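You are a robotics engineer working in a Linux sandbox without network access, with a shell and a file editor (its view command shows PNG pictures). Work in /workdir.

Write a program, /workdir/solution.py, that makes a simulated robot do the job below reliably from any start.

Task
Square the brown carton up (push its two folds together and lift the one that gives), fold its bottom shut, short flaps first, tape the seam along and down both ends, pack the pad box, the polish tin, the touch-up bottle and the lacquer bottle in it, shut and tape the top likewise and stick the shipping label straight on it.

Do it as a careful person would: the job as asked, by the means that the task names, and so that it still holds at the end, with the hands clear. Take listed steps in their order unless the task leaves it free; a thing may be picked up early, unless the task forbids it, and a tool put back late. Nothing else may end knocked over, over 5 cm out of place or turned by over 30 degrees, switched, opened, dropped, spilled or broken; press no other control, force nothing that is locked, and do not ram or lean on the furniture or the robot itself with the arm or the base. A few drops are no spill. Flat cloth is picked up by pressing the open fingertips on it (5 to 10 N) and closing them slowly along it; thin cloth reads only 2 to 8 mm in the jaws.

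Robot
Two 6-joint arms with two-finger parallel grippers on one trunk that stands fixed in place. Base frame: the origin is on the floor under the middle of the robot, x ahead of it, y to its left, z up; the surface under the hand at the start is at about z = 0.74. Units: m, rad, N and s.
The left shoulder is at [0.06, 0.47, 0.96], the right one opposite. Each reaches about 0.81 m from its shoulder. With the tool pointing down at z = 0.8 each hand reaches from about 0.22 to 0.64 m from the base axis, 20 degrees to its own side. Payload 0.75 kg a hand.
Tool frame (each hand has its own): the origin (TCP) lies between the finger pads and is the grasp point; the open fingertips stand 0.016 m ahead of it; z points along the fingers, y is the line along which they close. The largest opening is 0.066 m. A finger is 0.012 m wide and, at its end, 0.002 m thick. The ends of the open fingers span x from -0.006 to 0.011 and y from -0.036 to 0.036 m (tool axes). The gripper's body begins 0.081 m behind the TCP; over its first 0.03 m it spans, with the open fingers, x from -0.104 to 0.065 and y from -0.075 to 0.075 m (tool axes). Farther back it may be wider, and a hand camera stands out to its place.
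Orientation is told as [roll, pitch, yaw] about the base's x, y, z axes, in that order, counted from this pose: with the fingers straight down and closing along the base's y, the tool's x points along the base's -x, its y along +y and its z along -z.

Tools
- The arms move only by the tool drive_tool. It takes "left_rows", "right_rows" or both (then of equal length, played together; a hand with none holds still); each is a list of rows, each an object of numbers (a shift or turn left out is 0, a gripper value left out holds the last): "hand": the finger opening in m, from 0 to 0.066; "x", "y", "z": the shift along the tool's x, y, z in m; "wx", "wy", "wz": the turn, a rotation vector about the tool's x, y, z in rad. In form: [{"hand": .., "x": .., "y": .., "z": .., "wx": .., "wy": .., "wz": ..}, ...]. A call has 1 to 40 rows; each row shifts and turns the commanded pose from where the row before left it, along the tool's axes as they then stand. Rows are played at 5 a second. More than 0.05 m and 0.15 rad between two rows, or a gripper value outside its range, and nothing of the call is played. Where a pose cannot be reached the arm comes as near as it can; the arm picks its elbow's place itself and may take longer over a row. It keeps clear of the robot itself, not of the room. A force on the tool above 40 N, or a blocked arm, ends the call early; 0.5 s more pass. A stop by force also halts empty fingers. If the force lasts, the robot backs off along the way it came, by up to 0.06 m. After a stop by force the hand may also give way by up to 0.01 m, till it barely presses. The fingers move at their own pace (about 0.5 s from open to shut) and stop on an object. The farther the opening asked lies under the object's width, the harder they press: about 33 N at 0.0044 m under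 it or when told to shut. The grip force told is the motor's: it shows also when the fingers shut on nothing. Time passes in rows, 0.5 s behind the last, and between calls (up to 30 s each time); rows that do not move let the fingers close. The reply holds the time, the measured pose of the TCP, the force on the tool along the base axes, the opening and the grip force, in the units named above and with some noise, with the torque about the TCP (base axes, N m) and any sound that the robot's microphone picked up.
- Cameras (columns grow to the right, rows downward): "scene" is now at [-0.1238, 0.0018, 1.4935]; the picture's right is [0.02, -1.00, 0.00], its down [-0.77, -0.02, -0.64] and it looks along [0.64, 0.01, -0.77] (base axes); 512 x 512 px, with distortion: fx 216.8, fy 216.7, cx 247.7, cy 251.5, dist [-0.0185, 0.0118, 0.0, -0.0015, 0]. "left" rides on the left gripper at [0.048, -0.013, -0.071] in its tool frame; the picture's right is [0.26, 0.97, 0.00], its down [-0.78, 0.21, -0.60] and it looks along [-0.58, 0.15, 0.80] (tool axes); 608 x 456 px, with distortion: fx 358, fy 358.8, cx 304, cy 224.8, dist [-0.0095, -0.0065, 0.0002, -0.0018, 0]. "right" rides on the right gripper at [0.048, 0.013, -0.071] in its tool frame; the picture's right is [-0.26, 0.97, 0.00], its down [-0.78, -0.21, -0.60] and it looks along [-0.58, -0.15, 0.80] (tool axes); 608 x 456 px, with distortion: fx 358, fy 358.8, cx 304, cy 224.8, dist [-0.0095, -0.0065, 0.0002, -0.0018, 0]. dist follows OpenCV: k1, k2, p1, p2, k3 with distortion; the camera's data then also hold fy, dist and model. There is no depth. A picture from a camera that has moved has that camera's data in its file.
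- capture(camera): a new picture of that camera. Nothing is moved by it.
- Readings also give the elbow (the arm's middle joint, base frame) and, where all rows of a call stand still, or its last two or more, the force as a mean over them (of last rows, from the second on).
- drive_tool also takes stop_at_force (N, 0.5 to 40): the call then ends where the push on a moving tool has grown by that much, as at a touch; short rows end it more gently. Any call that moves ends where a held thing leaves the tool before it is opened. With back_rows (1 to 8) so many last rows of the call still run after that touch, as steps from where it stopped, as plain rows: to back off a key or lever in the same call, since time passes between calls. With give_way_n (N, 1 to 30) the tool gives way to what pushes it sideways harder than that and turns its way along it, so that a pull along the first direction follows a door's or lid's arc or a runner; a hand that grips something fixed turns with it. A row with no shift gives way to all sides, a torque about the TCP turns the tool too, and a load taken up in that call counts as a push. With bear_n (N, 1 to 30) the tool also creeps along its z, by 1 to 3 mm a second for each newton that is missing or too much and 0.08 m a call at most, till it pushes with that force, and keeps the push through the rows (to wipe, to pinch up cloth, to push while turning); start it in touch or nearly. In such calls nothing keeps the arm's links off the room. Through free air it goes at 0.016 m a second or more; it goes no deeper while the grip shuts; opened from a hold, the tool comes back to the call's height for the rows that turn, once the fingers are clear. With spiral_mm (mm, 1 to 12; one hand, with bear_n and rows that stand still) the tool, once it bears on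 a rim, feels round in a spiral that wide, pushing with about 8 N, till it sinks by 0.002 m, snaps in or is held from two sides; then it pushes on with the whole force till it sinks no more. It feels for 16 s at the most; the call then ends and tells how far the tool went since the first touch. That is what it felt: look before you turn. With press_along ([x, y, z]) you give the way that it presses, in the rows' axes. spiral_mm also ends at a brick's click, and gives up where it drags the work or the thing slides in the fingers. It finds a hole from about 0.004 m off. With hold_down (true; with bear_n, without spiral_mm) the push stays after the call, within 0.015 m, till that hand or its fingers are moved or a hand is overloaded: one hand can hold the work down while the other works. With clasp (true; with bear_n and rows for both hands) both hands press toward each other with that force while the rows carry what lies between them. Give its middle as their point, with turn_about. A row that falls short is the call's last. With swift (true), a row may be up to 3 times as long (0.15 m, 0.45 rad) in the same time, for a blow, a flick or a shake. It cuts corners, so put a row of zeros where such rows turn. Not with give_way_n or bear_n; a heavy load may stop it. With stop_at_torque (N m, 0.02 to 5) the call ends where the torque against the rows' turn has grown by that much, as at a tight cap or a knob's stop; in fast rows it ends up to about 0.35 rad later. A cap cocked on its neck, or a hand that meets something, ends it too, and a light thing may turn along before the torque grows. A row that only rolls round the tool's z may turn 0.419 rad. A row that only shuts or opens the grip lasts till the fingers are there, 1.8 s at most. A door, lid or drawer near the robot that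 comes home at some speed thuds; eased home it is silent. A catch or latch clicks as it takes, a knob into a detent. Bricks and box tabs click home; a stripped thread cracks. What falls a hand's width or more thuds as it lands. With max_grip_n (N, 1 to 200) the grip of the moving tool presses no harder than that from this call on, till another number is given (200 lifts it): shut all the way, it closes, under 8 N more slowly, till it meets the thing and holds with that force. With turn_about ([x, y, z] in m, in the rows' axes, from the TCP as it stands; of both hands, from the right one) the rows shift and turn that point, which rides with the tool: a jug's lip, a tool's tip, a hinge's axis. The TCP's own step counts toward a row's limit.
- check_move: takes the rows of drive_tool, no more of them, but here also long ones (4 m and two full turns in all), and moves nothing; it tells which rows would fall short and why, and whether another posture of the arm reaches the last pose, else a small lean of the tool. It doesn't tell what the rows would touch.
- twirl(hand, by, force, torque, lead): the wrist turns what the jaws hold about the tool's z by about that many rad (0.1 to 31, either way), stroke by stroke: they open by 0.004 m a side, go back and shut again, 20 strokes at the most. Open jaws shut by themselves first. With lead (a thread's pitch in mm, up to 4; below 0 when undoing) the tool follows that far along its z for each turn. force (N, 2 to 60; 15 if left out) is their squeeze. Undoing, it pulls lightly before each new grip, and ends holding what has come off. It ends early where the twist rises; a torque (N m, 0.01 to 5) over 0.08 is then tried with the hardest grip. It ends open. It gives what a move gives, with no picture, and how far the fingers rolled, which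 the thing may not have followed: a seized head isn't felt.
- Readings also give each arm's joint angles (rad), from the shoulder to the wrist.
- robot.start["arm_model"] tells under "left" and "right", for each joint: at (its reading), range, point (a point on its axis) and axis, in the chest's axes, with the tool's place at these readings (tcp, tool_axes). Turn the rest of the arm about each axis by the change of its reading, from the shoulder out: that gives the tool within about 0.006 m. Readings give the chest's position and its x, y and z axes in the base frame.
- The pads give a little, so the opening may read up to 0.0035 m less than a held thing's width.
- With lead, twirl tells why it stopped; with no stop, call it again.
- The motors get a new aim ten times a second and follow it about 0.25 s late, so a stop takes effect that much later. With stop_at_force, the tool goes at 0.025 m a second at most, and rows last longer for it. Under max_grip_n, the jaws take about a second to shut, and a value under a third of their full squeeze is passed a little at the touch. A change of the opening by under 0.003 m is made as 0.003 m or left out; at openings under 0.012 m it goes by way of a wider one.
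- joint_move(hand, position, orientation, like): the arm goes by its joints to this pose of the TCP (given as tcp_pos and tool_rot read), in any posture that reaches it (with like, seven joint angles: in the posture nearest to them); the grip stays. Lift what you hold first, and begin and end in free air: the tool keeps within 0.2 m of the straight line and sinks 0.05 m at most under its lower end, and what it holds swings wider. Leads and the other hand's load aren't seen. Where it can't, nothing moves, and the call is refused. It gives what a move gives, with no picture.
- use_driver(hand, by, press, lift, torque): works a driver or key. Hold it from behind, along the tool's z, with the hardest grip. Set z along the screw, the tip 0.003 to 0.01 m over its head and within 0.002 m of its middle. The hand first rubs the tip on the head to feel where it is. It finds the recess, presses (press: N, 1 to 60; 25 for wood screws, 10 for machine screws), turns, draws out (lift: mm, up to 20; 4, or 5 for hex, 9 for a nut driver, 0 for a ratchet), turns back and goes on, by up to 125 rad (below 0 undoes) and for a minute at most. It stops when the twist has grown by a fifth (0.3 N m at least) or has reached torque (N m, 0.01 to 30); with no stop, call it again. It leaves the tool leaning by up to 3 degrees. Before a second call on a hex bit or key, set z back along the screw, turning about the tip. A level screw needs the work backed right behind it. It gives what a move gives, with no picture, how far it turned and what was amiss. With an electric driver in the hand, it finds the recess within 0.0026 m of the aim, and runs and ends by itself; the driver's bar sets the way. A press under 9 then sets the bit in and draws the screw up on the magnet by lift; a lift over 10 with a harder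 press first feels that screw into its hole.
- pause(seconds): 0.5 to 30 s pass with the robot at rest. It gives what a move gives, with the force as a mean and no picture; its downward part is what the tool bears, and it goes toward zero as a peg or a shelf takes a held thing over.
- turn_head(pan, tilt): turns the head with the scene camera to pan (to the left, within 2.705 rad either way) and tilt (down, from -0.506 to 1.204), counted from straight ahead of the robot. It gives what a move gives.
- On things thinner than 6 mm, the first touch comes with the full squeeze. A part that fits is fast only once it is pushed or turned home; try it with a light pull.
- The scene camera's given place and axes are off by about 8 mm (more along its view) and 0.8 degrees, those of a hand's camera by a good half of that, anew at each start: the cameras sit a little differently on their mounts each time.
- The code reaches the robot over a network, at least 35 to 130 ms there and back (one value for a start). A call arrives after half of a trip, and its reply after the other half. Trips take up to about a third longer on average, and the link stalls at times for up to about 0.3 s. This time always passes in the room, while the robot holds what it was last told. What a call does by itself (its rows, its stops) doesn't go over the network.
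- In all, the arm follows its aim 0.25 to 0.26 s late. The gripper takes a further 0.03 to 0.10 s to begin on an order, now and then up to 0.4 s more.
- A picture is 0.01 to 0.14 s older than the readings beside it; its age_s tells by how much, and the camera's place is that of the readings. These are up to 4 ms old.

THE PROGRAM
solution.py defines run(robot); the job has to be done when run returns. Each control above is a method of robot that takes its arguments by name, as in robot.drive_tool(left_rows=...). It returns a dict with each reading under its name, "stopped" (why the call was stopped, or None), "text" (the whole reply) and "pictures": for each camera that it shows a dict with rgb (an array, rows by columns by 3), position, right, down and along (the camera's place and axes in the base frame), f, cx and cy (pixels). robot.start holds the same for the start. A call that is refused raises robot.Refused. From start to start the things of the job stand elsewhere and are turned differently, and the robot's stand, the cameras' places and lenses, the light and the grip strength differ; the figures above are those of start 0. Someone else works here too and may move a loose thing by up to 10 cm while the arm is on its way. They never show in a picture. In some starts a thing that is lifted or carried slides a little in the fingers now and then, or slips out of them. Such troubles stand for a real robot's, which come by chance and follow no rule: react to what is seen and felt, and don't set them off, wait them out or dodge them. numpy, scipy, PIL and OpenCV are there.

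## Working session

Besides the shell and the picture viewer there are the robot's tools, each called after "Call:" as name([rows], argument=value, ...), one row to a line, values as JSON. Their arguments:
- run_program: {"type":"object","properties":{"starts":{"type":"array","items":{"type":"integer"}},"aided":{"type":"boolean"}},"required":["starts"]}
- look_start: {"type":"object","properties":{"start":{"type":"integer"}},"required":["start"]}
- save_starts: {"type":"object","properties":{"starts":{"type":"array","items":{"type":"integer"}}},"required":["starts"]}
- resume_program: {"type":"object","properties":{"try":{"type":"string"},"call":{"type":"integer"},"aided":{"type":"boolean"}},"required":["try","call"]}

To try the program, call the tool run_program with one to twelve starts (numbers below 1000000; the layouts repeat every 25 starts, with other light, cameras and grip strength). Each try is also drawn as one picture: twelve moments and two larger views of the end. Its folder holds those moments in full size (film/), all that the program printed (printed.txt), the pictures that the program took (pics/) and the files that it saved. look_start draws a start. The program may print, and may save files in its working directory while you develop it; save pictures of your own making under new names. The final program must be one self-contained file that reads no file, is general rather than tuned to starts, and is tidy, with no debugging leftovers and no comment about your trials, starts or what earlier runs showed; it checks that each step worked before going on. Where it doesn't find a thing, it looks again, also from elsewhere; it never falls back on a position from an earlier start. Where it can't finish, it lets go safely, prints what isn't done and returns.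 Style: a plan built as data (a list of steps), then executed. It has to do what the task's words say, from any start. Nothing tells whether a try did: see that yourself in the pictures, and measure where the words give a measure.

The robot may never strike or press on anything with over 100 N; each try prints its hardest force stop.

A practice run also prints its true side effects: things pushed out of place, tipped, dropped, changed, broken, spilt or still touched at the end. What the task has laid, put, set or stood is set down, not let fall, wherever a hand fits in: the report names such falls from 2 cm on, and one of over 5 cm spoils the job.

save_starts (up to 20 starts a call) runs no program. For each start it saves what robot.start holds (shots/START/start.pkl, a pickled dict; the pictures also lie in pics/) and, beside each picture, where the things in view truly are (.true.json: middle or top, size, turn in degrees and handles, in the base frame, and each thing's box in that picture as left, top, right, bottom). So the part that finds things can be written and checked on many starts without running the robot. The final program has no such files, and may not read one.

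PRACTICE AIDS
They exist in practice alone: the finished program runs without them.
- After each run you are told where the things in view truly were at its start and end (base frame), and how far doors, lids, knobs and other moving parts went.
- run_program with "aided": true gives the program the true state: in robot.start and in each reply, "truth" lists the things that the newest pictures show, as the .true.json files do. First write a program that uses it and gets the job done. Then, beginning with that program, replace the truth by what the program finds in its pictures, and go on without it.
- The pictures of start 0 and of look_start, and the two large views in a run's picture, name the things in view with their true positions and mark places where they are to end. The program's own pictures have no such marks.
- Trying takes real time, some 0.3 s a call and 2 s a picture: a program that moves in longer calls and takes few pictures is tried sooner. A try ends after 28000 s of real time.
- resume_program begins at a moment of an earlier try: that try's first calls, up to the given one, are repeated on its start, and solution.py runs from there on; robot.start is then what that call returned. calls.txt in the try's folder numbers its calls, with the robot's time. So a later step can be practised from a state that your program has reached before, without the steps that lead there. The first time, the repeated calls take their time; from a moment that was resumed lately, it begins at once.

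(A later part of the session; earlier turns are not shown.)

```bash
cd /workdir && cat src/c_things.py
```

```text
# ---------------------------------------------------------------- what the things look like

LENGTH, WIDTH, HEIGHT, FLAP, CARD = 0.2, 0.14, 0.101, 0.07, 0.003
LABEL_LENGTH, LABEL_WIDTH, LABEL_HEIGHT = 0.09, 0.076, 0.815


def carton_shape(opened, upper=(0, 0, 0, 0), lower=0):
    """The carton about the middle of its upper rim, with x along its long walls.

    Its corners stand at the angle `opened`. The upper flaps, from the one at +x round to the one at -y, are folded in
    by the angles `upper`, and all lower flaps by `lower`.
    """
    long_wall, end_wall = vec(LENGTH, 0, 0), heading(opened) * WIDTH
    corners = [(x * long_wall + y * end_wall) / 2 for x, y in ((1, -1), (1, 1), (-1, 1), (-1, -1), (1, -1))]
    shape = []
    for first, second, angle, drop in zip(corners, corners[1:], upper, (CARD, 0, CARD, 0)):
        along, width = unit(second - first), norm(second - first)
        wall = Frame(first, np.c_[along, np.cross(UP, along), UP])
        shape += placed(wall, [cuboid('card', (-0.001, width + 0.001), (-CARD, 0), (drop - HEIGHT, -drop))])
        for z, tilt, reach in ((-drop, -angle, 0.0715), (drop - HEIGHT, lower, -0.0715)):
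            hinge = wall * Frame(UP * z, turn_about((1, 0, 0), tilt))
            shape += placed(hinge, [cuboid('card', (0.0025, width - 0.0025), (-CARD, 0), (0, reach))])
    return shape


def lying_shape(opened):
    """The carton on its side, about the middle of the wall that it lies on; y points to the left fold."""
    middle = vec(0, -WIDTH / 2 * cos(opened), CARD + WIDTH / 2 * sin(opened))
    return placed(Frame(middle - vec(HEIGHT / 2, 0, 0), np.array([[0, 0, -1], [-1, 0, 0], [0, 1, 0]])), carton_shape(opened))


def bottle_shape(colour):
    return [drum('dark', ((0.0105, 0.0148), (0.0315, 0.0148))),
            drum(colour, ((0.0315, 0.0148), (0.05, 0.0148), (0.057, 0.0112))),
            drum('dark', ((0.057, 0.0108), (0.073, 0.0108)))]


def gun_shape():
    """About the roller, with x away from the handle, y toward the roll and z up as the gun lies."""
    handle = [(x, 0.0316 + y, z) for x in (-0.2945, -0.165) for wide, high in ((0.011, 0.0118), (0.0073, 0.0155))
              for y in (-wide, wide) for z in (-high, high)]
    return [Part('red', np.array(handle)), drum('amber', ((-0.024, 0.0546), (0.024, 0.0546)), *ROLL[:2]),
            drum('red', ((0.0235, 0.0378),), *ROLL[:2])]


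def label_shape():
    """About its middle, with x along its length, from the end that stands over the feeder's edge."""
    return [cuboid('paper', (-LABEL_LENGTH / 2, LABEL_LENGTH / 2), (-LABEL_WIDTH / 2, LABEL_WIDTH / 2), (0,))]


# A thing shows as a patch of `colour` and `size` at `spot`. Its frame lies at the height `z`, turned by one of `turns`,
# and it takes up `spans`. A good's frame lies in the middle of its underside.
Thing = namedtuple('Thing', 'name shape colour spot size z turns spans')


def upright(name, shape, colour, length, width, height):
    return Thing(name, shape, colour, UP * 0.6 * height, (length + width) / 2, TABLE, range(0, 180, 10 if length > width else 180),
                 [((-length / 2, length / 2), (-width / 2, width / 2), (0, height))])


def is_round(thing):
    return len(thing.turns) == 1


ROLL = vec(-0.1047, 0.0597, 0.024)
SLITS = [cuboid('dark', (way * 0.056, way * 0.114), (-0.0427, -0.0373), (0.0113,)) for way in (-1, 1)]
PEEL_BAR = [cuboid('paper', (-0.021, -0.014), (-0.05, 0.05), (0,))]
FLAT = Thing('carton', lying_shape(2) + SLITS, 'card', vec(0, -0.07, 0.01), 0.25, TABLE, range(-60, 61, 5), None)
GUN = Thing('tape gun', gun_shape(), 'red', ROLL, 0.07, TABLE + 0.029, range(-60, 61, 5),
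            [((-0.185, 0.013), (-0.013, 0.114), (-0.029, 0.029)), ((-0.296, -0.16), (0.02, 0.043), (-0.029, 0.016))])
LABEL = Thing('label', label_shape() + PEEL_BAR, 'paper', ZERO, 0.08, LABEL_HEIGHT, range(-70, 71, 7),
              [((-0.02, 0.101), (-0.06, 0.06), (TABLE - LABEL_HEIGHT, 0)), ((-0.045, 0), (-0.038, 0.038), (-0.003, 0))])
PAD_BOX = upright('pad box', [cuboid('yellow', (-0.035, 0.035), (-0.021, 0.021), (0, 0.028))], 'yellow', 0.07, 0.042, 0.028)
TIN = upright('polish tin', [drum('teal', ((0, 0.0258), (0.0255, 0.0258)))], 'teal', 0.052, 0.052, 0.026)
TOUCH_UP = upright('touch-up bottle', bottle_shape('red'), 'red', 0.03, 0.03, 0.074)
LACQUER = upright('lacquer bottle', bottle_shape('white'), 'white', 0.03, 0.03, 0.074)
GOODS = (PAD_BOX, TIN, TOUCH_UP, LACQUER)
BOTTLES = (TOUCH_UP, LACQUER)
TOPPLED = Frame(vec(-0.037, 0, 0.0148), turn_about((0, 1, 0), 90))      # a bottle's frame as it lies on its side
FLAT_HEIGHT = 0.012


# ---------------------------------------------------------------- finding things

class Job:
    """The robot, and what it knows of the things on the table."""

    def __init__(self, robot):
        self.body = Body(robot)
        self.eyes = Eyes(self.body)
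        self.attempt = 0                # how often the step in hand has been tried before
        self.places = {}                # name: the frame in which a loose thing was last seen or set down
        self.sure = set()               # the names of those that are taken to be there still
        self.held = {}                  # side: the thing in that hand, and the tool in the thing's frame
        self.gun_home = None            # where the tape gun is to go back to
        self.pinch = None               # the pitch and skew with which the label is held
        self.table_errors = dict.fromkeys(SIDES, 0.0)       # how much too high each hand finds the table beside it
        self.carton = None              # the carton's frame
        self.shape = None               # its shape as last seen
        self.stands = False
        self.opened = 2                 # the angle of its corners
        self.flaps = vec(0, 0, 0, 0)    # how far its upper flaps are folded in
        self.lower = 0                  # and its lower ones

    def note(self, thing, frame):
        self.places[thing.name] = frame
        self.sure.add(thing.name)
        self.body.things[thing.name] = [block(frame, *span) for span in thing.spans]

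    def note_backdrop(self, x):
        """Nothing is known of what stands beyond the things of the job, so the arms keep out of there."""
        self.body.things['backdrop'] = [block(Frame(vec(x, 0, TABLE), turn_about((0, 1, 0), 22)), (0, 0.3), (-1, 1), (0, 0.3))]

    def is_on_carton(self, point):
        """Whether a good at this place stands on the carton while that is still flat."""
        ball = vec(*point[:2], TABLE, 0.001)
        return self.opened == 2 and gaps_to_blocks(ball[None], self.body.things['carton']).min() < 0

    def footing(self, thing, point):
        """A level frame at this place, at the height that the thing has there."""
        return level(*point[:2], thing.z + FLAT_HEIGHT * (thing in GOODS and self.is_on_carton(point)), 0)


def hunt(job, thing, views, toppled=False):
    """The places where the views may show a thing, the likeliest first.

    Round things are tried all over the table, the others round the patches of their colour.
    """
    def is_free(point, margin):
        return (0.18 < point[0] < 0.8 and abs(point[1]) < 0.8
                and not (taken and gaps_to_blocks(np.r_[point, margin][None], taken).min() < 0))

    passable = {thing.name, 'backdrop', 'unknown'} | ({'carton'} if job.opened == 2 and thing.name in job.places else set())
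    taken = [b for name, blocks in job.body.things.items() if name not in passable for b in blocks]
    rest = TOPPLED if toppled else Frame(-thing.spot * (1, 1, 0), np.eye(3))
    height = rest.at(*thing.spot)[2]
    if is_round(thing) and not toppled:
        seeds, radius = itertools.product(np.arange(0.21, 0.8, 0.06), np.arange(-0.75, 0.76, 0.06)), 0.032
    else:
        patches = [[p for p in blobs(view, colour, thing.size, thing.z + height) if is_free(p, 0)]
                   for view in views for colour in [thing.colour] + ['dark'] * toppled]
        seeds, radius = [p for some in patches for p in some[:4]], 0.012 + 0.3 * thing.size + 0.015 * toppled
    options = [seek(views, placed(rest, thing.shape), job.footing(thing, seed), radius, 0.002 + 0.03 * thing.size,
                    range(0, 360, 12) if toppled else thing.turns) for seed in seeds]
    found = []
    for score, frame in sorted(options, key=lambda option: -option[0]):
        if score > 0.2 and is_free(frame.at(0, 0, height), 0.012) and all(norm(frame.p - f.p) > 0.03 for f in found):
            found.append(frame)
    return [frame * rest for frame in found]


def measure(thing, views, guess, radius, turns=(0,)):
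    """A thing's place within `radius` of a guess, if the views bear it out; else None."""
    centring = Frame(-thing.spot, np.eye(3))
    shape = placed(centring, thing.shape)
    _, near = seek(views, shape, guess * centring.inverse, radius, max(radius / 9, 0.002), turns)
    result = fit(views, lambda v: (placed(near.moved(v[:3], v[3]), shape), [view.frame for view in views]),
                 np.zeros(4), (0.006, 0.006, 0.002, 0.01 if is_round(thing) and guess.is_upright else 8), (0.006, 0.003, 0.002))
    x, y, _, angle = result.values
    return near.moved((x, y, 0), angle) * centring if result.support > 0.42 and result.seen > 25 else None


def inspect(job, thing, guess):
    """Looks at a supposed place from near by and from two sides; returns the thing's place, or None."""
    spot = guess.at(*thing.spot)
    side = 'left' if spot[1] > 0 else 'right'
    outward = unit((spot - SHOULDER[side]) * (1, 1, 0))
    if abs(job.body.arms[OTHER[side]].way.p[1] - spot[1]) < 0.3:
        job.body.rest(OTHER[side])
    views = [job.eyes.peer(side, spot, yawed(angle) @ outward * 0.7 - UP, 0.2 + thing.size) for angle in (-35, 35)]
    if thing in GOODS and guess.is_upright:
        return measure(thing, views, job.footing(thing, guess.p), 0.025, thing.turns)
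    return measure(thing, views, guess, 0.025, range(-21, 22, 3))


def overviews(job):
    """Ever new pictures of the table, from the head and from both hands."""
    eyes = job.eyes
    for x, y in ((0.53, 0.14), (0.42, 0.45), (0.4, 0.1)):
        job.body.rest(*SIDES)
        views = [eyes.snap('scene')]
        eyes.go({side: eyes.near_stance(side, vec(x, -y * INWARD[side], TABLE), vec(x - 0.05, 0.3 * INWARD[side], -1), 0.45)
                 for side in SIDES})
        yield views + [eyes.snap(side) for side in SIDES]


def guesses(job, thing):
    if thing.name in job.places:
        yield job.places[thing.name]
    for views in overviews(job):
        yield from hunt(job, thing, views)[:2]
        if thing in BOTTLES:
            yield from hunt(job, thing, views, toppled=True)[:2]


def locate(job, thing):
    """Makes sure of where a thing is: first where it was last, then wherever something like it shows; else None."""
    job.sure.discard(thing.name)
    for guess in guesses(job, thing):
        if frame := inspect(job, thing, guess):
            job.note(thing, frame)
            return frame
    return None


def find(job, thing):
    frame = locate(job, thing)
    require(frame, f'the {thing.name} is not to be seen')
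    return frame


def confirm(job, thing, side):
    """A last look from the hand that is about to take a thing, or has just left it."""
    job.sure.discard(thing.name)
    frame = measure(thing, [job.eyes.snap(side)], job.places[thing.name], 0.008)
    require(frame, f'the {thing.name} is not where it was')
    job.note(thing, frame)
    return frame


def forget_held(job, side):
    """Takes a hand to be empty; what it held may lie anywhere under it."""
    thing, hold = job.held.pop(side)
    job.body.arms[side].load = EMPTY
    if thing in GOODS:
        job.places[thing.name] = job.footing(thing, (job.body.tool(side) * hold.inverse).p)
    if thing is not LABEL:
        job.note(thing, job.places[thing.name])
    job.sure.discard(thing.name)


def watch(job, target):
    """Pictures of the carton from the head and from both hands."""
    eyes = job.eyes
    eyes.go({side: eyes.near_stance(side, target, vec(0.35, 0.7 * INWARD[side], -1), 0.36) for side in SIDES})
    return [eyes.snap(camera) for camera in ('scene', *SIDES)]


def look_at_carton(job, shape_for, guesses, spread):
    """Measures the carton's place and the numbers that `shape_for` takes, which it returns.

    It goes by the first of the guesses at them, and tries the others and a wider search only where that fails.
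    """
    def attempt(values, radius, turns):
        _, near = seek(views, shape_for(*values), frame, radius, max(radius / 12, 0.004), turns)
        result = fit(views, lambda v: (placed(near * level(*v[:2], 0, v[2]), shape_for(*v[3:])), [view.frame for view in views]),
                     (0, 0, 0, *values), (0.01, 0.01, 6, *spread), (0.025, 0.015, 0.008, 0.004, 0.003))
        return result.support, near * level(*result.values[:2], 0, result.values[2]), result.values[3:]

    frame, guess = job.carton, guesses[0]
    for _ in range(3):
        views = watch(job, frame.place(corners_of(shape_for(*guess)).mean(0)))
        fits = [attempt(guess, 0.02, range(-12, 13, 4))]
        if fits[0][0] < 0.77:
            fits += [attempt(other, 0.13, range(-48, 49, 6)) for other in guesses]
        support, found, guess = max(fits, key=lambda option: option[0])
        moved, frame = norm(found.p - frame.p), found
        if support > 0.55 and moved < 0.04:
            job.carton, job.shape = frame, shape_for(*guess)
            return guess
    raise Failure('the carton is not as it should be')


def confirm_carton(job, *sides):
    """Makes sure, by the head's camera and those of these hands, that the carton has stayed where it was."""
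    views = [job.eyes.snap(camera) for camera in ('scene', *sides) if camera not in job.held]
    result = fit(views, lambda v: (placed(job.carton * level(*v[:2], 0, v[2]), job.shape), [view.frame for view in views]),
                 ZERO, (0.01, 0.01, 5), (0.015, 0.008, 0.004))
    require(result.support > 0.35 and norm(result.values * (1, 1, 0.002)) < 0.012, 'the carton has been moved')


def approach_carton(job, pose, *runs, sides=SIDES):
    """Brings the hands to where these runs of keys begin."""
    job.body.approach(sides, pose, *runs)
    confirm_carton(job, *sides)


# A place for the carton. It gives way to the right, by up to `give`, till the ball `elbow_room` in its frame is free.
Site = namedtuple('Site', 'frame elbow_room give')


def place_at(job, site):
    others = job.body.things.get(GUN.name, []) + job.body.things[LABEL.name]
    for shift in np.arange(0, site.give, 0.005):
        frame = Frame(site.frame.p - (0, shift, 0), site.frame.R)
        if gaps_to_blocks(np.r_[frame.at(*site.elbow_room[:3]), site.elbow_room[3]][None], others).min() > 0:
            break
    return frame


def find_flat(job):
    for pan, tilt in ((0, 0.9), (0.5, 0.9), (-0.5, 0.9), (0, 0.6)):
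        job.body.order('turn_head', pan=pan, tilt=tilt)
        view = job.eyes.snap('scene')
        for guess in hunt(job, FLAT, [view])[:1]:
            return view, guess
    raise Failure('the carton is not to be seen')


def calibrate(job):
    """Finds the flat carton, and learns from it how far the arms' and the cameras' readings are off."""
    body, eyes = job.body, job.eyes
    body.things['unknown'] = [block(BASE, (0.1, 1), (-1, 1), (TABLE, TABLE + 0.08))]
    body.rest(*SIDES)
    view, guess = find_flat(job)
    job.note_backdrop(guess.p[0] + 0.34)
    views = [view]
    for side in SIDES:
        views += eyes.circle(side, guess.at(*FLAT.spot), 12)
        body.rest(side)
    frame, support = eyes.calibrate(views, FLAT.shape, guess)
    require(support > 0.7, 'the pictures of the flat carton do not agree')
    job.carton, job.shape = frame, FLAT.shape
    note_lying(job)


def is_calibrated(job):
    return job.carton is not None


def survey(job):
    """Finds all other things: roughly from afar, so that the arms keep clear of them, and then from near by."""
    views = next(overviews(job))
    for thing in (GUN, LABEL, *GOODS):
        for guess in hunt(job, thing, views)[:1]:
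            job.note(thing, guess)
    job.sure.clear()
    job.note_backdrop(0.8)
    for thing in (LABEL, GUN, *sorted(GOODS, key=lambda g: -job.places.get(g.name, BASE).p[1])):
        job.note_backdrop(max([job.places.get(LABEL.name, job.carton).p[0] + 0.12]
                              + [job.places[g.name].p[0] + 0.045 for g in GOODS if g.name in job.places]))
        find(job, thing)
    del job.body.things['unknown']


def has_surveyed(job):
    return 'unknown' not in job.body.things
```

```bash
cd /workdir && cat src/b_drive.py src/i_plan.py
```

```text
# ---------------------------------------------------------------- moving the arms

# Where the tool is to be, how its fingers stand (None: as they are) and what it is to push with.
Way = namedtuple('Way', 'p R opening force', defaults=(None, ZERO))

# What a hand holds: the balls that fill it out, its mass and middle, and the point that it works with.
Load = namedtuple('Load', 'balls mass middle point', defaults=(0.0, ZERO, ZERO))
EMPTY = Load(np.zeros((0, 4)))

FIXTURES = [block(BASE, (0, 2), (-2, 2), (TABLE - 0.1, TABLE)),         # the table
            block(BASE, (-0.4, 0.19), (-0.62, 0.62), (0.79, DECK)),     # the robot's deck
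            block(BASE, (-0.1, 0.16), (0.37, 0.57), (DECK, 0.92)),      # the arms' feet
            block(BASE, (-0.1, 0.16), (-0.57, -0.37), (DECK, 0.92)),
            block(BASE, (-0.3, -0.06), (-0.08, 0.08), (DECK, 1.6))]     # the head's post
CLEARANCE = 0.025
STRAIGHT = 0.15                 # rows cannot steer a wrist that is bent by less


def fingertips_at(point, R, corner=TIP_MIDDLE, opening=None, force=ZERO):
    return Way(point - R @ vec(corner, 0, TIP), R, opening, force)


def raised(way, height):
    return way._replace(p=way.p + UP * height)


def rows_between(first, second, step):
    """How many rows the move from one way to another takes."""
    return max(norm(second.p - first.p) / step, norm(turn_between(first.R, second.R)) / min(0.12, 8 * step))


def ways_through(side, pose, keys):
    return [pose(side, *key) for a, b in zip(keys, keys[1:]) for key in np.linspace(a, b, 13)]


class Arm:
    """One arm: where it is meant to be, and the aim that gets its soft, misread joints there."""

    def __init__(self, side, reply):
        self.side = side
        self.errors = np.zeros(9)       # of its readings
        self.load = EMPTY
        self.opening = WIDE
        self.restart(reply)

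    def restart(self, reply):
        """Takes the arm as it stands; its aim is no longer known exactly."""
        self.aim = self.read_tool(reply)
        self.q = self.true_joints(reply)
        self.slack = np.zeros(6)        # which way each joint last moved
        self.trim = np.zeros(6)
        self.force = ZERO
        self.rows = math.inf            # how many have been played since the aim was last known

    def read_tool(self, reply):
        R = Rotation.from_euler('xyz', reply[self.side + '_tool_rot']).as_matrix() @ HAND_DOWN
        return Frame(vec(*reply[self.side + '_tcp_pos']), R)

    def read_joints(self, reply):
        rough = np.delete(vec(*reply[self.side + '_joint angles']), 2)
        fine = joints_near(self.side, self.read_tool(reply), rough)
        return fine if fine is not None and np.abs(fine - rough).max() < 0.05 else rough

    def as_true(self, read):
        return read + misreading(self.side, read) @ self.errors

    def as_read(self, q):
        read = q - self.errors[:6]
        for _ in range(2):
            read = q - misreading(self.side, read) @ self.errors
        return read

    def true_joints(self, reply):
        return self.as_true(self.read_joints(reply))

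    @property
    def way(self):
        return Way(*posture(self.side, self.q).tool)

    def balls(self, q=None, opening=None):
        on_hand = np.r_[hand_balls(self.opening if opening is None else opening), self.load.balls]
        return arm_balls(self.side, self.q if q is None else q, on_hand)

    def advance(self, q, force):
        """Goes on to the next joint angles and returns the aim for them."""
        now = posture(self.side, q)
        weight = weight_torques(now)
        friction = FRICTION + FRICTION_BY_LOAD * np.abs(weight)
        self.slack = np.clip(self.slack + 2 * (q - self.q) / friction, -1, 1)
        self.q, self.force = q, force
        torque = joint_torques(now, now.tool.place(self.load.point), force)
        torque += joint_torques(now, now.tool.place(self.load.middle), 9.81 * self.load.mass * UP)
        lead = self.slack * friction - SAG * weight + torque / STIFFNESS + self.trim
        self.aim = posture(self.side, self.as_read(q) + lead).tool
        return self.aim


class Body:
    """Both arms, moved in true coordinates and round the things on the table."""

    def __init__(self, robot):
        self.robot = robot
        self.reply = robot.start
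        self.arms = {side: Arm(side, self.reply) for side in SIDES}
        self.things = {}                # name: the blocks that it takes up
        self.sounds = []
        self.at_rest = True
        self.random = np.random.default_rng(0)

    # readings

    def tool(self, side):
        return posture(side, self.arms[side].true_joints(self.reply)).tool

    def miss(self, side):
        """From where the tool is meant to be to where it is."""
        return self.tool(side).p - self.arms[side].way.p

    def opening(self, side):
        return self.reply[side + '_opening']

    def order(self, control, **arguments):
        """Calls one of the robot's controls; a call that is refused, stopped or falls short is a failure."""
        try:
            reply = getattr(self.robot, control)(**arguments)
        except self.robot.Refused as refusal:
            trouble = str(refusal)
        else:
            self.reply, self.at_rest = reply, control == 'pause'
            for line in reply['text'].splitlines():
                if line.startswith('heard:'):
                    self.sounds += [sound.strip() for sound in line[6:].split(',')]
            trouble = reply['stopped'] or ('out of reach' in reply['text'] and 'a hand fell short')
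        if trouble:
            for arm in self.arms.values():
                arm.restart(self.reply)
            raise Failure(trouble)

    # moves that are given row by row

    def play(self, tracks, **options):
        """Plays, for each side, a list of (joint angles, opening, force)."""
        length = max(len(track) for track in tracks.values())
        rows = {side: [] for side in tracks}
        for i in range(length):
            steps = {}
            for side, track in tracks.items():
                arm, (q, opening, force) = self.arms[side], track[min(i, len(track) - 1)]
                before = arm.aim
                after = arm.advance(q, force)
                steps[side] = before.R, after.p - before.p, turn_between(before.R, after.R), opening
            parts = 1 + int(max(max(norm(shift) / 0.048, norm(spin) / 0.145) for _, shift, spin, _ in steps.values()))
            for side, (R, shift, spin, opening) in steps.items():
                for part in range(parts):
                    values = np.r_[shift @ R @ turn(spin * part / parts), spin] / parts
                    rows[side].append(dict(zip(('x', 'y', 'z', 'wx', 'wy', 'wz'), values.tolist())))
                    if opening is not None:
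                        rows[side][-1]['hand'] = self.arms[side].opening = float(opening)
        for side in rows:
            self.arms[side].rows += len(rows[side])
        for first in range(0, len(rows[side]), 40):
            self.order('drive_tool', **{s + '_rows': r[first:first + 40] for s, r in rows.items()}, **options)

    def follow(self, ways, **options):
        """Plays, for each side, a list of ways, one a row."""
        tracks = {}
        for side, track in ways.items():
            joints = trace(side, track, self.arms[side].q)
            require(joints, f'the {side} hand cannot reach')
            tracks[side] = [(q, way.opening, way.force) for q, way in zip(joints, track)]
        self.play(tracks, **options)

    def sweep(self, sides, pose, keys, step=0.008):
        """Moves through `pose(side, *key)` as its numbers run evenly from key to key."""
        keys = [vec(*key) for key in keys]
        between, joints = [], {side: [self.arms[side].q] for side in sides}
        for first, last in zip(keys, keys[1:]):
            count = 1
            for side in sides:
                ways = [pose(side, *key) for key in np.linspace(first, last, 13)]
                joints[side] = trace(side, ways, joints[side][-1])
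                require(joints[side], f'the {side} hand cannot reach')
                count = max(count, sum(rows_between(a, b, step) for a, b in zip(ways, ways[1:])),
                            norm(ways[-1].force - ways[0].force) / 2.5,
                            12 * np.abs(np.diff(joints[side], axis=0)).max() / 0.2)
            between += list(np.linspace(first, last, math.ceil(count - 0.01) + 1)[1:])
        self.follow({side: [pose(side, *key) for key in between] for side in sides})

    def glide(self, goals, step=0.02, **options):
        """Moves each side's tool in a straight line to its way."""
        starts = {side: self.arms[side].way._replace(force=self.arms[side].force) for side in goals}
        count = max(max(rows_between(starts[s], goals[s], step), norm(goals[s].force - starts[s].force) / 4, 1)
                    for s in goals)
        shares = np.linspace(0, 1, math.ceil(count - 0.01) + 1)[1:]
        self.follow({side: [Way(a.p + (b.p - a.p) * k, a.R @ turn(turn_between(a.R, b.R) * k), b.opening,
                                a.force + (b.force - a.force) * k) for k in shares]
                     for side, a, b in ((s, starts[s], goals[s]) for s in goals)}, **options)

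    def shift(self, side, by, step=0.02):
        way = self.arms[side].way
        self.glide({side: way._replace(p=way.p + by)}, step)

    def grip(self, side, opening, **options):
        arm = self.arms[side]
        self.play({side: [(arm.q, opening, arm.force)] * 4}, **options)

    def wait(self, seconds):
        self.order('pause', seconds=seconds)

    def settle(self, *sides):
        """Works off what the joints still lack; for hands in free air."""
        for _ in range(3):
            tracks = {}
            for side in sides:
                arm = self.arms[side]
                lack = arm.q - arm.true_joints(self.reply)
                if norm(self.miss(side)) > 0.0012 or np.abs(lack).max() > 0.012:
                    slack = np.where(np.abs(lack) > 0.002, np.sign(lack), arm.slack)
                    arm.trim = np.clip(arm.trim + lack * (slack * arm.slack > 0), -0.02, 0.02)
                    arm.slack = slack
                    tracks[side] = [(arm.q, None, arm.force)] * 2
            if not tracks:
                return
            self.play(tracks)

    # moves through free air

    def blocks(self, ignore=()):
        return FIXTURES + [b for name, blocks in self.things.items() if name not in ignore for b in blocks]

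    def room(self, side, q, opening=None, ignore=()):
        """The gaps from an arm, set so, to all blocks and to the other arm."""
        balls = self.arms[side].balls(q, opening)
        return np.r_[gaps_to_blocks(balls, self.blocks(ignore)), gap_between(balls, self.arms[OTHER[side]].balls())]

    def route(self, side, goal, opening):
        """Joint angles to pass through on a free way to `goal`."""
        start = self.arms[side].q
        ends = [(self.room(side, q, opening), posture(side, q).tool.p) for q in (start, goal)]

        def is_free(a, b):
            for q in np.linspace(a, b, 3 + int(np.abs(b - a).max() / 0.04))[1:-1]:
                place = posture(side, q).tool.p
                needed = np.minimum(*(gaps + 0.15 * norm(place - end) for gaps, end in ends)) - 0.004
                if (self.room(side, q, opening) < np.minimum(needed, CLEARANCE)).any():
                    return False
            return True

        def nearby(q, spread):
            tool = posture(side, q).tool
            moved = tool.p + UP * self.random.uniform(0, 0.2) - tool.R[:, 2] * self.random.uniform(0, 0.06)
            found = joints_near(side, Frame(moved + self.random.normal(0, spread, 3), tool.R), q)
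            usable = leeway(found) > 0.03 and np.abs(found - q).max() < 1.5
            return found if usable else np.clip(q + self.random.normal(0, 4 * spread, 6), JOINT_LOW, JOINT_HIGH)

        if is_free(start, goal):
            return [goal]
        for spread in np.linspace(0.005, 0.15, 400):
            path = [start, nearby(start, spread), nearby((start + goal) / 2, spread), nearby(goal, spread), goal]
            if all(is_free(a, b) for a, b in zip(path, path[1:])):
                for i in (2, 1, 1):
                    if i + 1 < len(path) and is_free(path[i - 1], path[i + 1]):
                        del path[i]
                return path[1:]
        raise Failure(f'no free way for the {side} arm')

    def jump(self, side, q):
        """Goes a short way by the joints. The aim is given in absolute terms, so rows count from a known pose again."""
        arm = self.arms[side]
        arm.trim = np.zeros(6)
        aim = arm.advance(q, ZERO)
        orientation = Rotation.from_matrix(aim.R @ HAND_DOWN).as_euler('xyz')
        self.order('joint_move', hand=side, position=aim.p.tolist(), orientation=orientation.tolist(),
                   like=np.insert(arm.as_read(q), 2, 0).tolist())
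        arm.rows = 0

    def anchor(self, *free_sides):
        """Gives an arm its aim anew where that is lost, or where the arm is free and its rows' errors may have added up."""
        for side, arm in self.arms.items():
            if arm.rows == math.inf or (arm.rows > 250 and side in free_sides):
                self.jump(side, arm.q)

    def track_to(self, side, ways, step):
        arm, way = self.arms[side], ways[0]
        goal, _ = best_start(side, ways)
        require(goal is not None, f'the {side} hand cannot reach')
        path = [arm.q] + self.route(side, goal, max(arm.opening, way.opening or 0))
        track = []
        for a, b in zip(path, path[1:]):
            tools = [posture(side, q).tool for q in np.linspace(a, b, 11)]
            count = max(10 * max(rows_between(u, v, step) for u, v in zip(tools, tools[1:])), np.abs(b - a).max() / 0.15)
            track += [(q, way.opening, ZERO) for q in np.linspace(a, b, 2 + int(count))[1:]]
        return track

    def straight_rows(self, side, track):
        """For each row of a track, whether the wrist is straight at its start or its end."""
        bends = np.abs([self.arms[side].q[4]] + [q[4] for q, _, _ in track])
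        return np.minimum(bends[1:], bends[:-1]) < STRAIGHT

    def go_together(self, tracks):
        """Whether both arms can play their tracks at the same time."""
        gaps = [gap_between(*(self.arms[s].balls(t[min(i, len(t) - 1)][0], WIDE) for s, t in tracks.items()))
                for i in range(max(map(len, tracks.values())))]
        return (min(gaps) >= min(CLEARANCE, gaps[0] - 0.004, gaps[-1] - 0.004)
                and not any(self.straight_rows(side, track).any() for side, track in tracks.items()))

    def travel(self, goals, step=0.035):
        """Takes each side's tool through free air to the first of its ways, in a posture that suits them all."""
        self.anchor(*goals)
        for side in goals:
            self.arms[side].trim = np.zeros(6)
        if len(goals) == 2 and self.go_together(tracks := {s: self.track_to(s, ways, step) for s, ways in goals.items()}):
            self.play(tracks)
            return
        for side, ways in goals.items():
            track = self.track_to(side, ways, step)
            for straight, group in itertools.groupby(zip(self.straight_rows(side, track), track), lambda pair: pair[0]):
                rows = [row for _, row in group]
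                for q, _, _ in reversed(rows[::-5]) if straight else ():
                    self.jump(side, q)
                self.play({side: rows[-1:] if straight else rows})

    def approach(self, sides, pose, *runs):
        """Travels to where these runs of keys begin."""
        keys = [key for run in runs for key in run]
        self.travel({side: ways_through(side, pose, keys) for side in sides})

    def rest(self, *sides):
        """Takes hands up and to their own side, out of the other's and the head's way."""
        self.travel({side: [Way(vec(0.3, -0.42 * INWARD[side], 1.06), HAND_DOWN)] for side in sides})


# ---------------------------------------------------------------- the plan

# A step's action is tried till its check finds the work done.
Step = namedtuple('Step', 'text action check tries', defaults=(4,))


def spreading(end, site, flare):
    return Step(f"spread the {end}'s long flaps", partial(flare_long_flaps, site=site, flare=flare),
                partial(are_long_flaps_out, flare=flare))


def shutting(end, site):
    return [Step(f"fold the {end}'s short flaps", partial(fold_short_flaps, site=site), are_short_flaps_down),
            Step(f"fold the {end}'s long flaps", partial(fold_long_flaps, site=site), are_long_flaps_down),
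            Step(f'tape the {end}', partial(tape_seam, site=site), is_taped)]


def packing(good, berth):
    return Step(f'pack the {good.name}', partial(pack, good=good, berth=berth), partial(is_packed, good=good))


def clear_hands(job):
    job.body.rest(*SIDES)


def are_hands_clear(job):
    return all(job.body.tool(side).p[2] > TABLE + 0.25 for side in SIDES)


PLAN = [
    Step('find the carton and calibrate on it', calibrate, is_calibrated),
    Step('find the other things', survey, has_surveyed),
    Step('set the goods aside', set_goods_aside, are_goods_aside, tries=8),
    Step('square the carton up', square_carton, is_square, tries=9),
    Step('stand it up', stand_carton_up, is_standing),
    spreading('bottom', BOTTOM_SITE, -35),
    *shutting('bottom', BOTTOM_SITE),
    Step('turn it over', turn_box_over, is_turned),
    spreading('top', TOP_SITE, -45),
    packing(PAD_BOX, Berth(0.038, 0, 0.0075, 0, [(20, -0.02), (17, -0.023), (23, -0.018)])),
    packing(TIN, Berth(-0.036, 0, 0.0075, 0, [(-5,), (0,)])),
    packing(TOUCH_UP, Berth(-0.004, 0.043, 0.005, 90, [(15,), (10,)])),
    packing(LACQUER, Berth(-0.004, -0.043, 0.005, -90, [(5,), (10,)])),
    *shutting('top', TOP_SITE),
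    Step('stick the label on', stick_label, is_labelled),
    Step('put the tape gun back', return_gun, is_gun_back),
    Step('take the hands away', clear_hands, are_hands_clear),
]


def way_out(job, side):
    """The way that takes a hand back along its fingers, or the tape gun's roller up and off the carton's end."""
    tool = job.body.tool(side)
    back = -0.03 * tool.R[:, 2]
    if side in job.held and job.held[side][0] is GUN:
        along = job.carton.local(tool.place(job.body.arms[side].load.point))[0]
        back = job.carton.R[:, 0] * np.sign(along) * 0.025 * (abs(along) > LENGTH / 2 - 0.015)
    return Way(tool.p + back + UP * 0.02, tool.R)


def let_go(job):
    """Takes both hands off whatever they touch, and puts down a good or the gun."""
    body = job.body
    body.anchor()
    for side in SIDES:
        if side not in job.held:
            if body.opening(side) > 0.008:
                body.grip(side, min(WIDE, body.opening(side) + 0.012), max_grip_n=200)
        elif job.held[side][0] is not LABEL:
            body.grip(side, 0.0)
            if body.opening(side) < 0.008:
                forget_held(job, side)
    touching = [side for side, arm in body.arms.items() if body.room(side, arm.q)[:-1].min() < 0.02]
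    if touching:
        body.glide({side: Way(*body.tool(side)) for side in touching})
        body.glide({side: way_out(job, side) for side in touching}, step=0.008)
    for side, (thing, _) in list(job.held.items()):
        if thing is GUN:
            body.rest('right')
            put_gun_back(job)
        elif thing is not LABEL:
            set_good(job, side, job.places[thing.name], 0.06)


def give_up(job):
    if 'left' in job.held and job.held['left'][0] is LABEL:
        put_label_back(job)
    clear_hands(job)


def guarded(job, text, function):
    """The function's result; or None, with the hands made free, where it meets with trouble."""
    try:
        return function(job)
    except Failure as trouble:
        print(f'Trying to {text}: {trouble}.')
    for _ in range(3):
        try:
            let_go(job)
            break
        except Failure as trouble:
            print(f'Letting go: {trouble}.')
    return None


def carry_out(job, step):
    for job.attempt in range(step.tries):
        guarded(job, step.text, step.action)
        verdicts = (guarded(job, step.text, step.check) for _ in range(3))
        done = next((verdict for verdict in verdicts if verdict is not None), None)
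        if done or done is None:
            return done
    return False


def run(robot):
    job = Job(robot)
    for number, step in enumerate(PLAN):
        if not carry_out(job, step):
            guarded(job, 'take the hands away', give_up)
            print('Not done:', '; '.join(later.text for later in PLAN[number:]))
            return
    print('The carton is packed, taped and labelled.')
```

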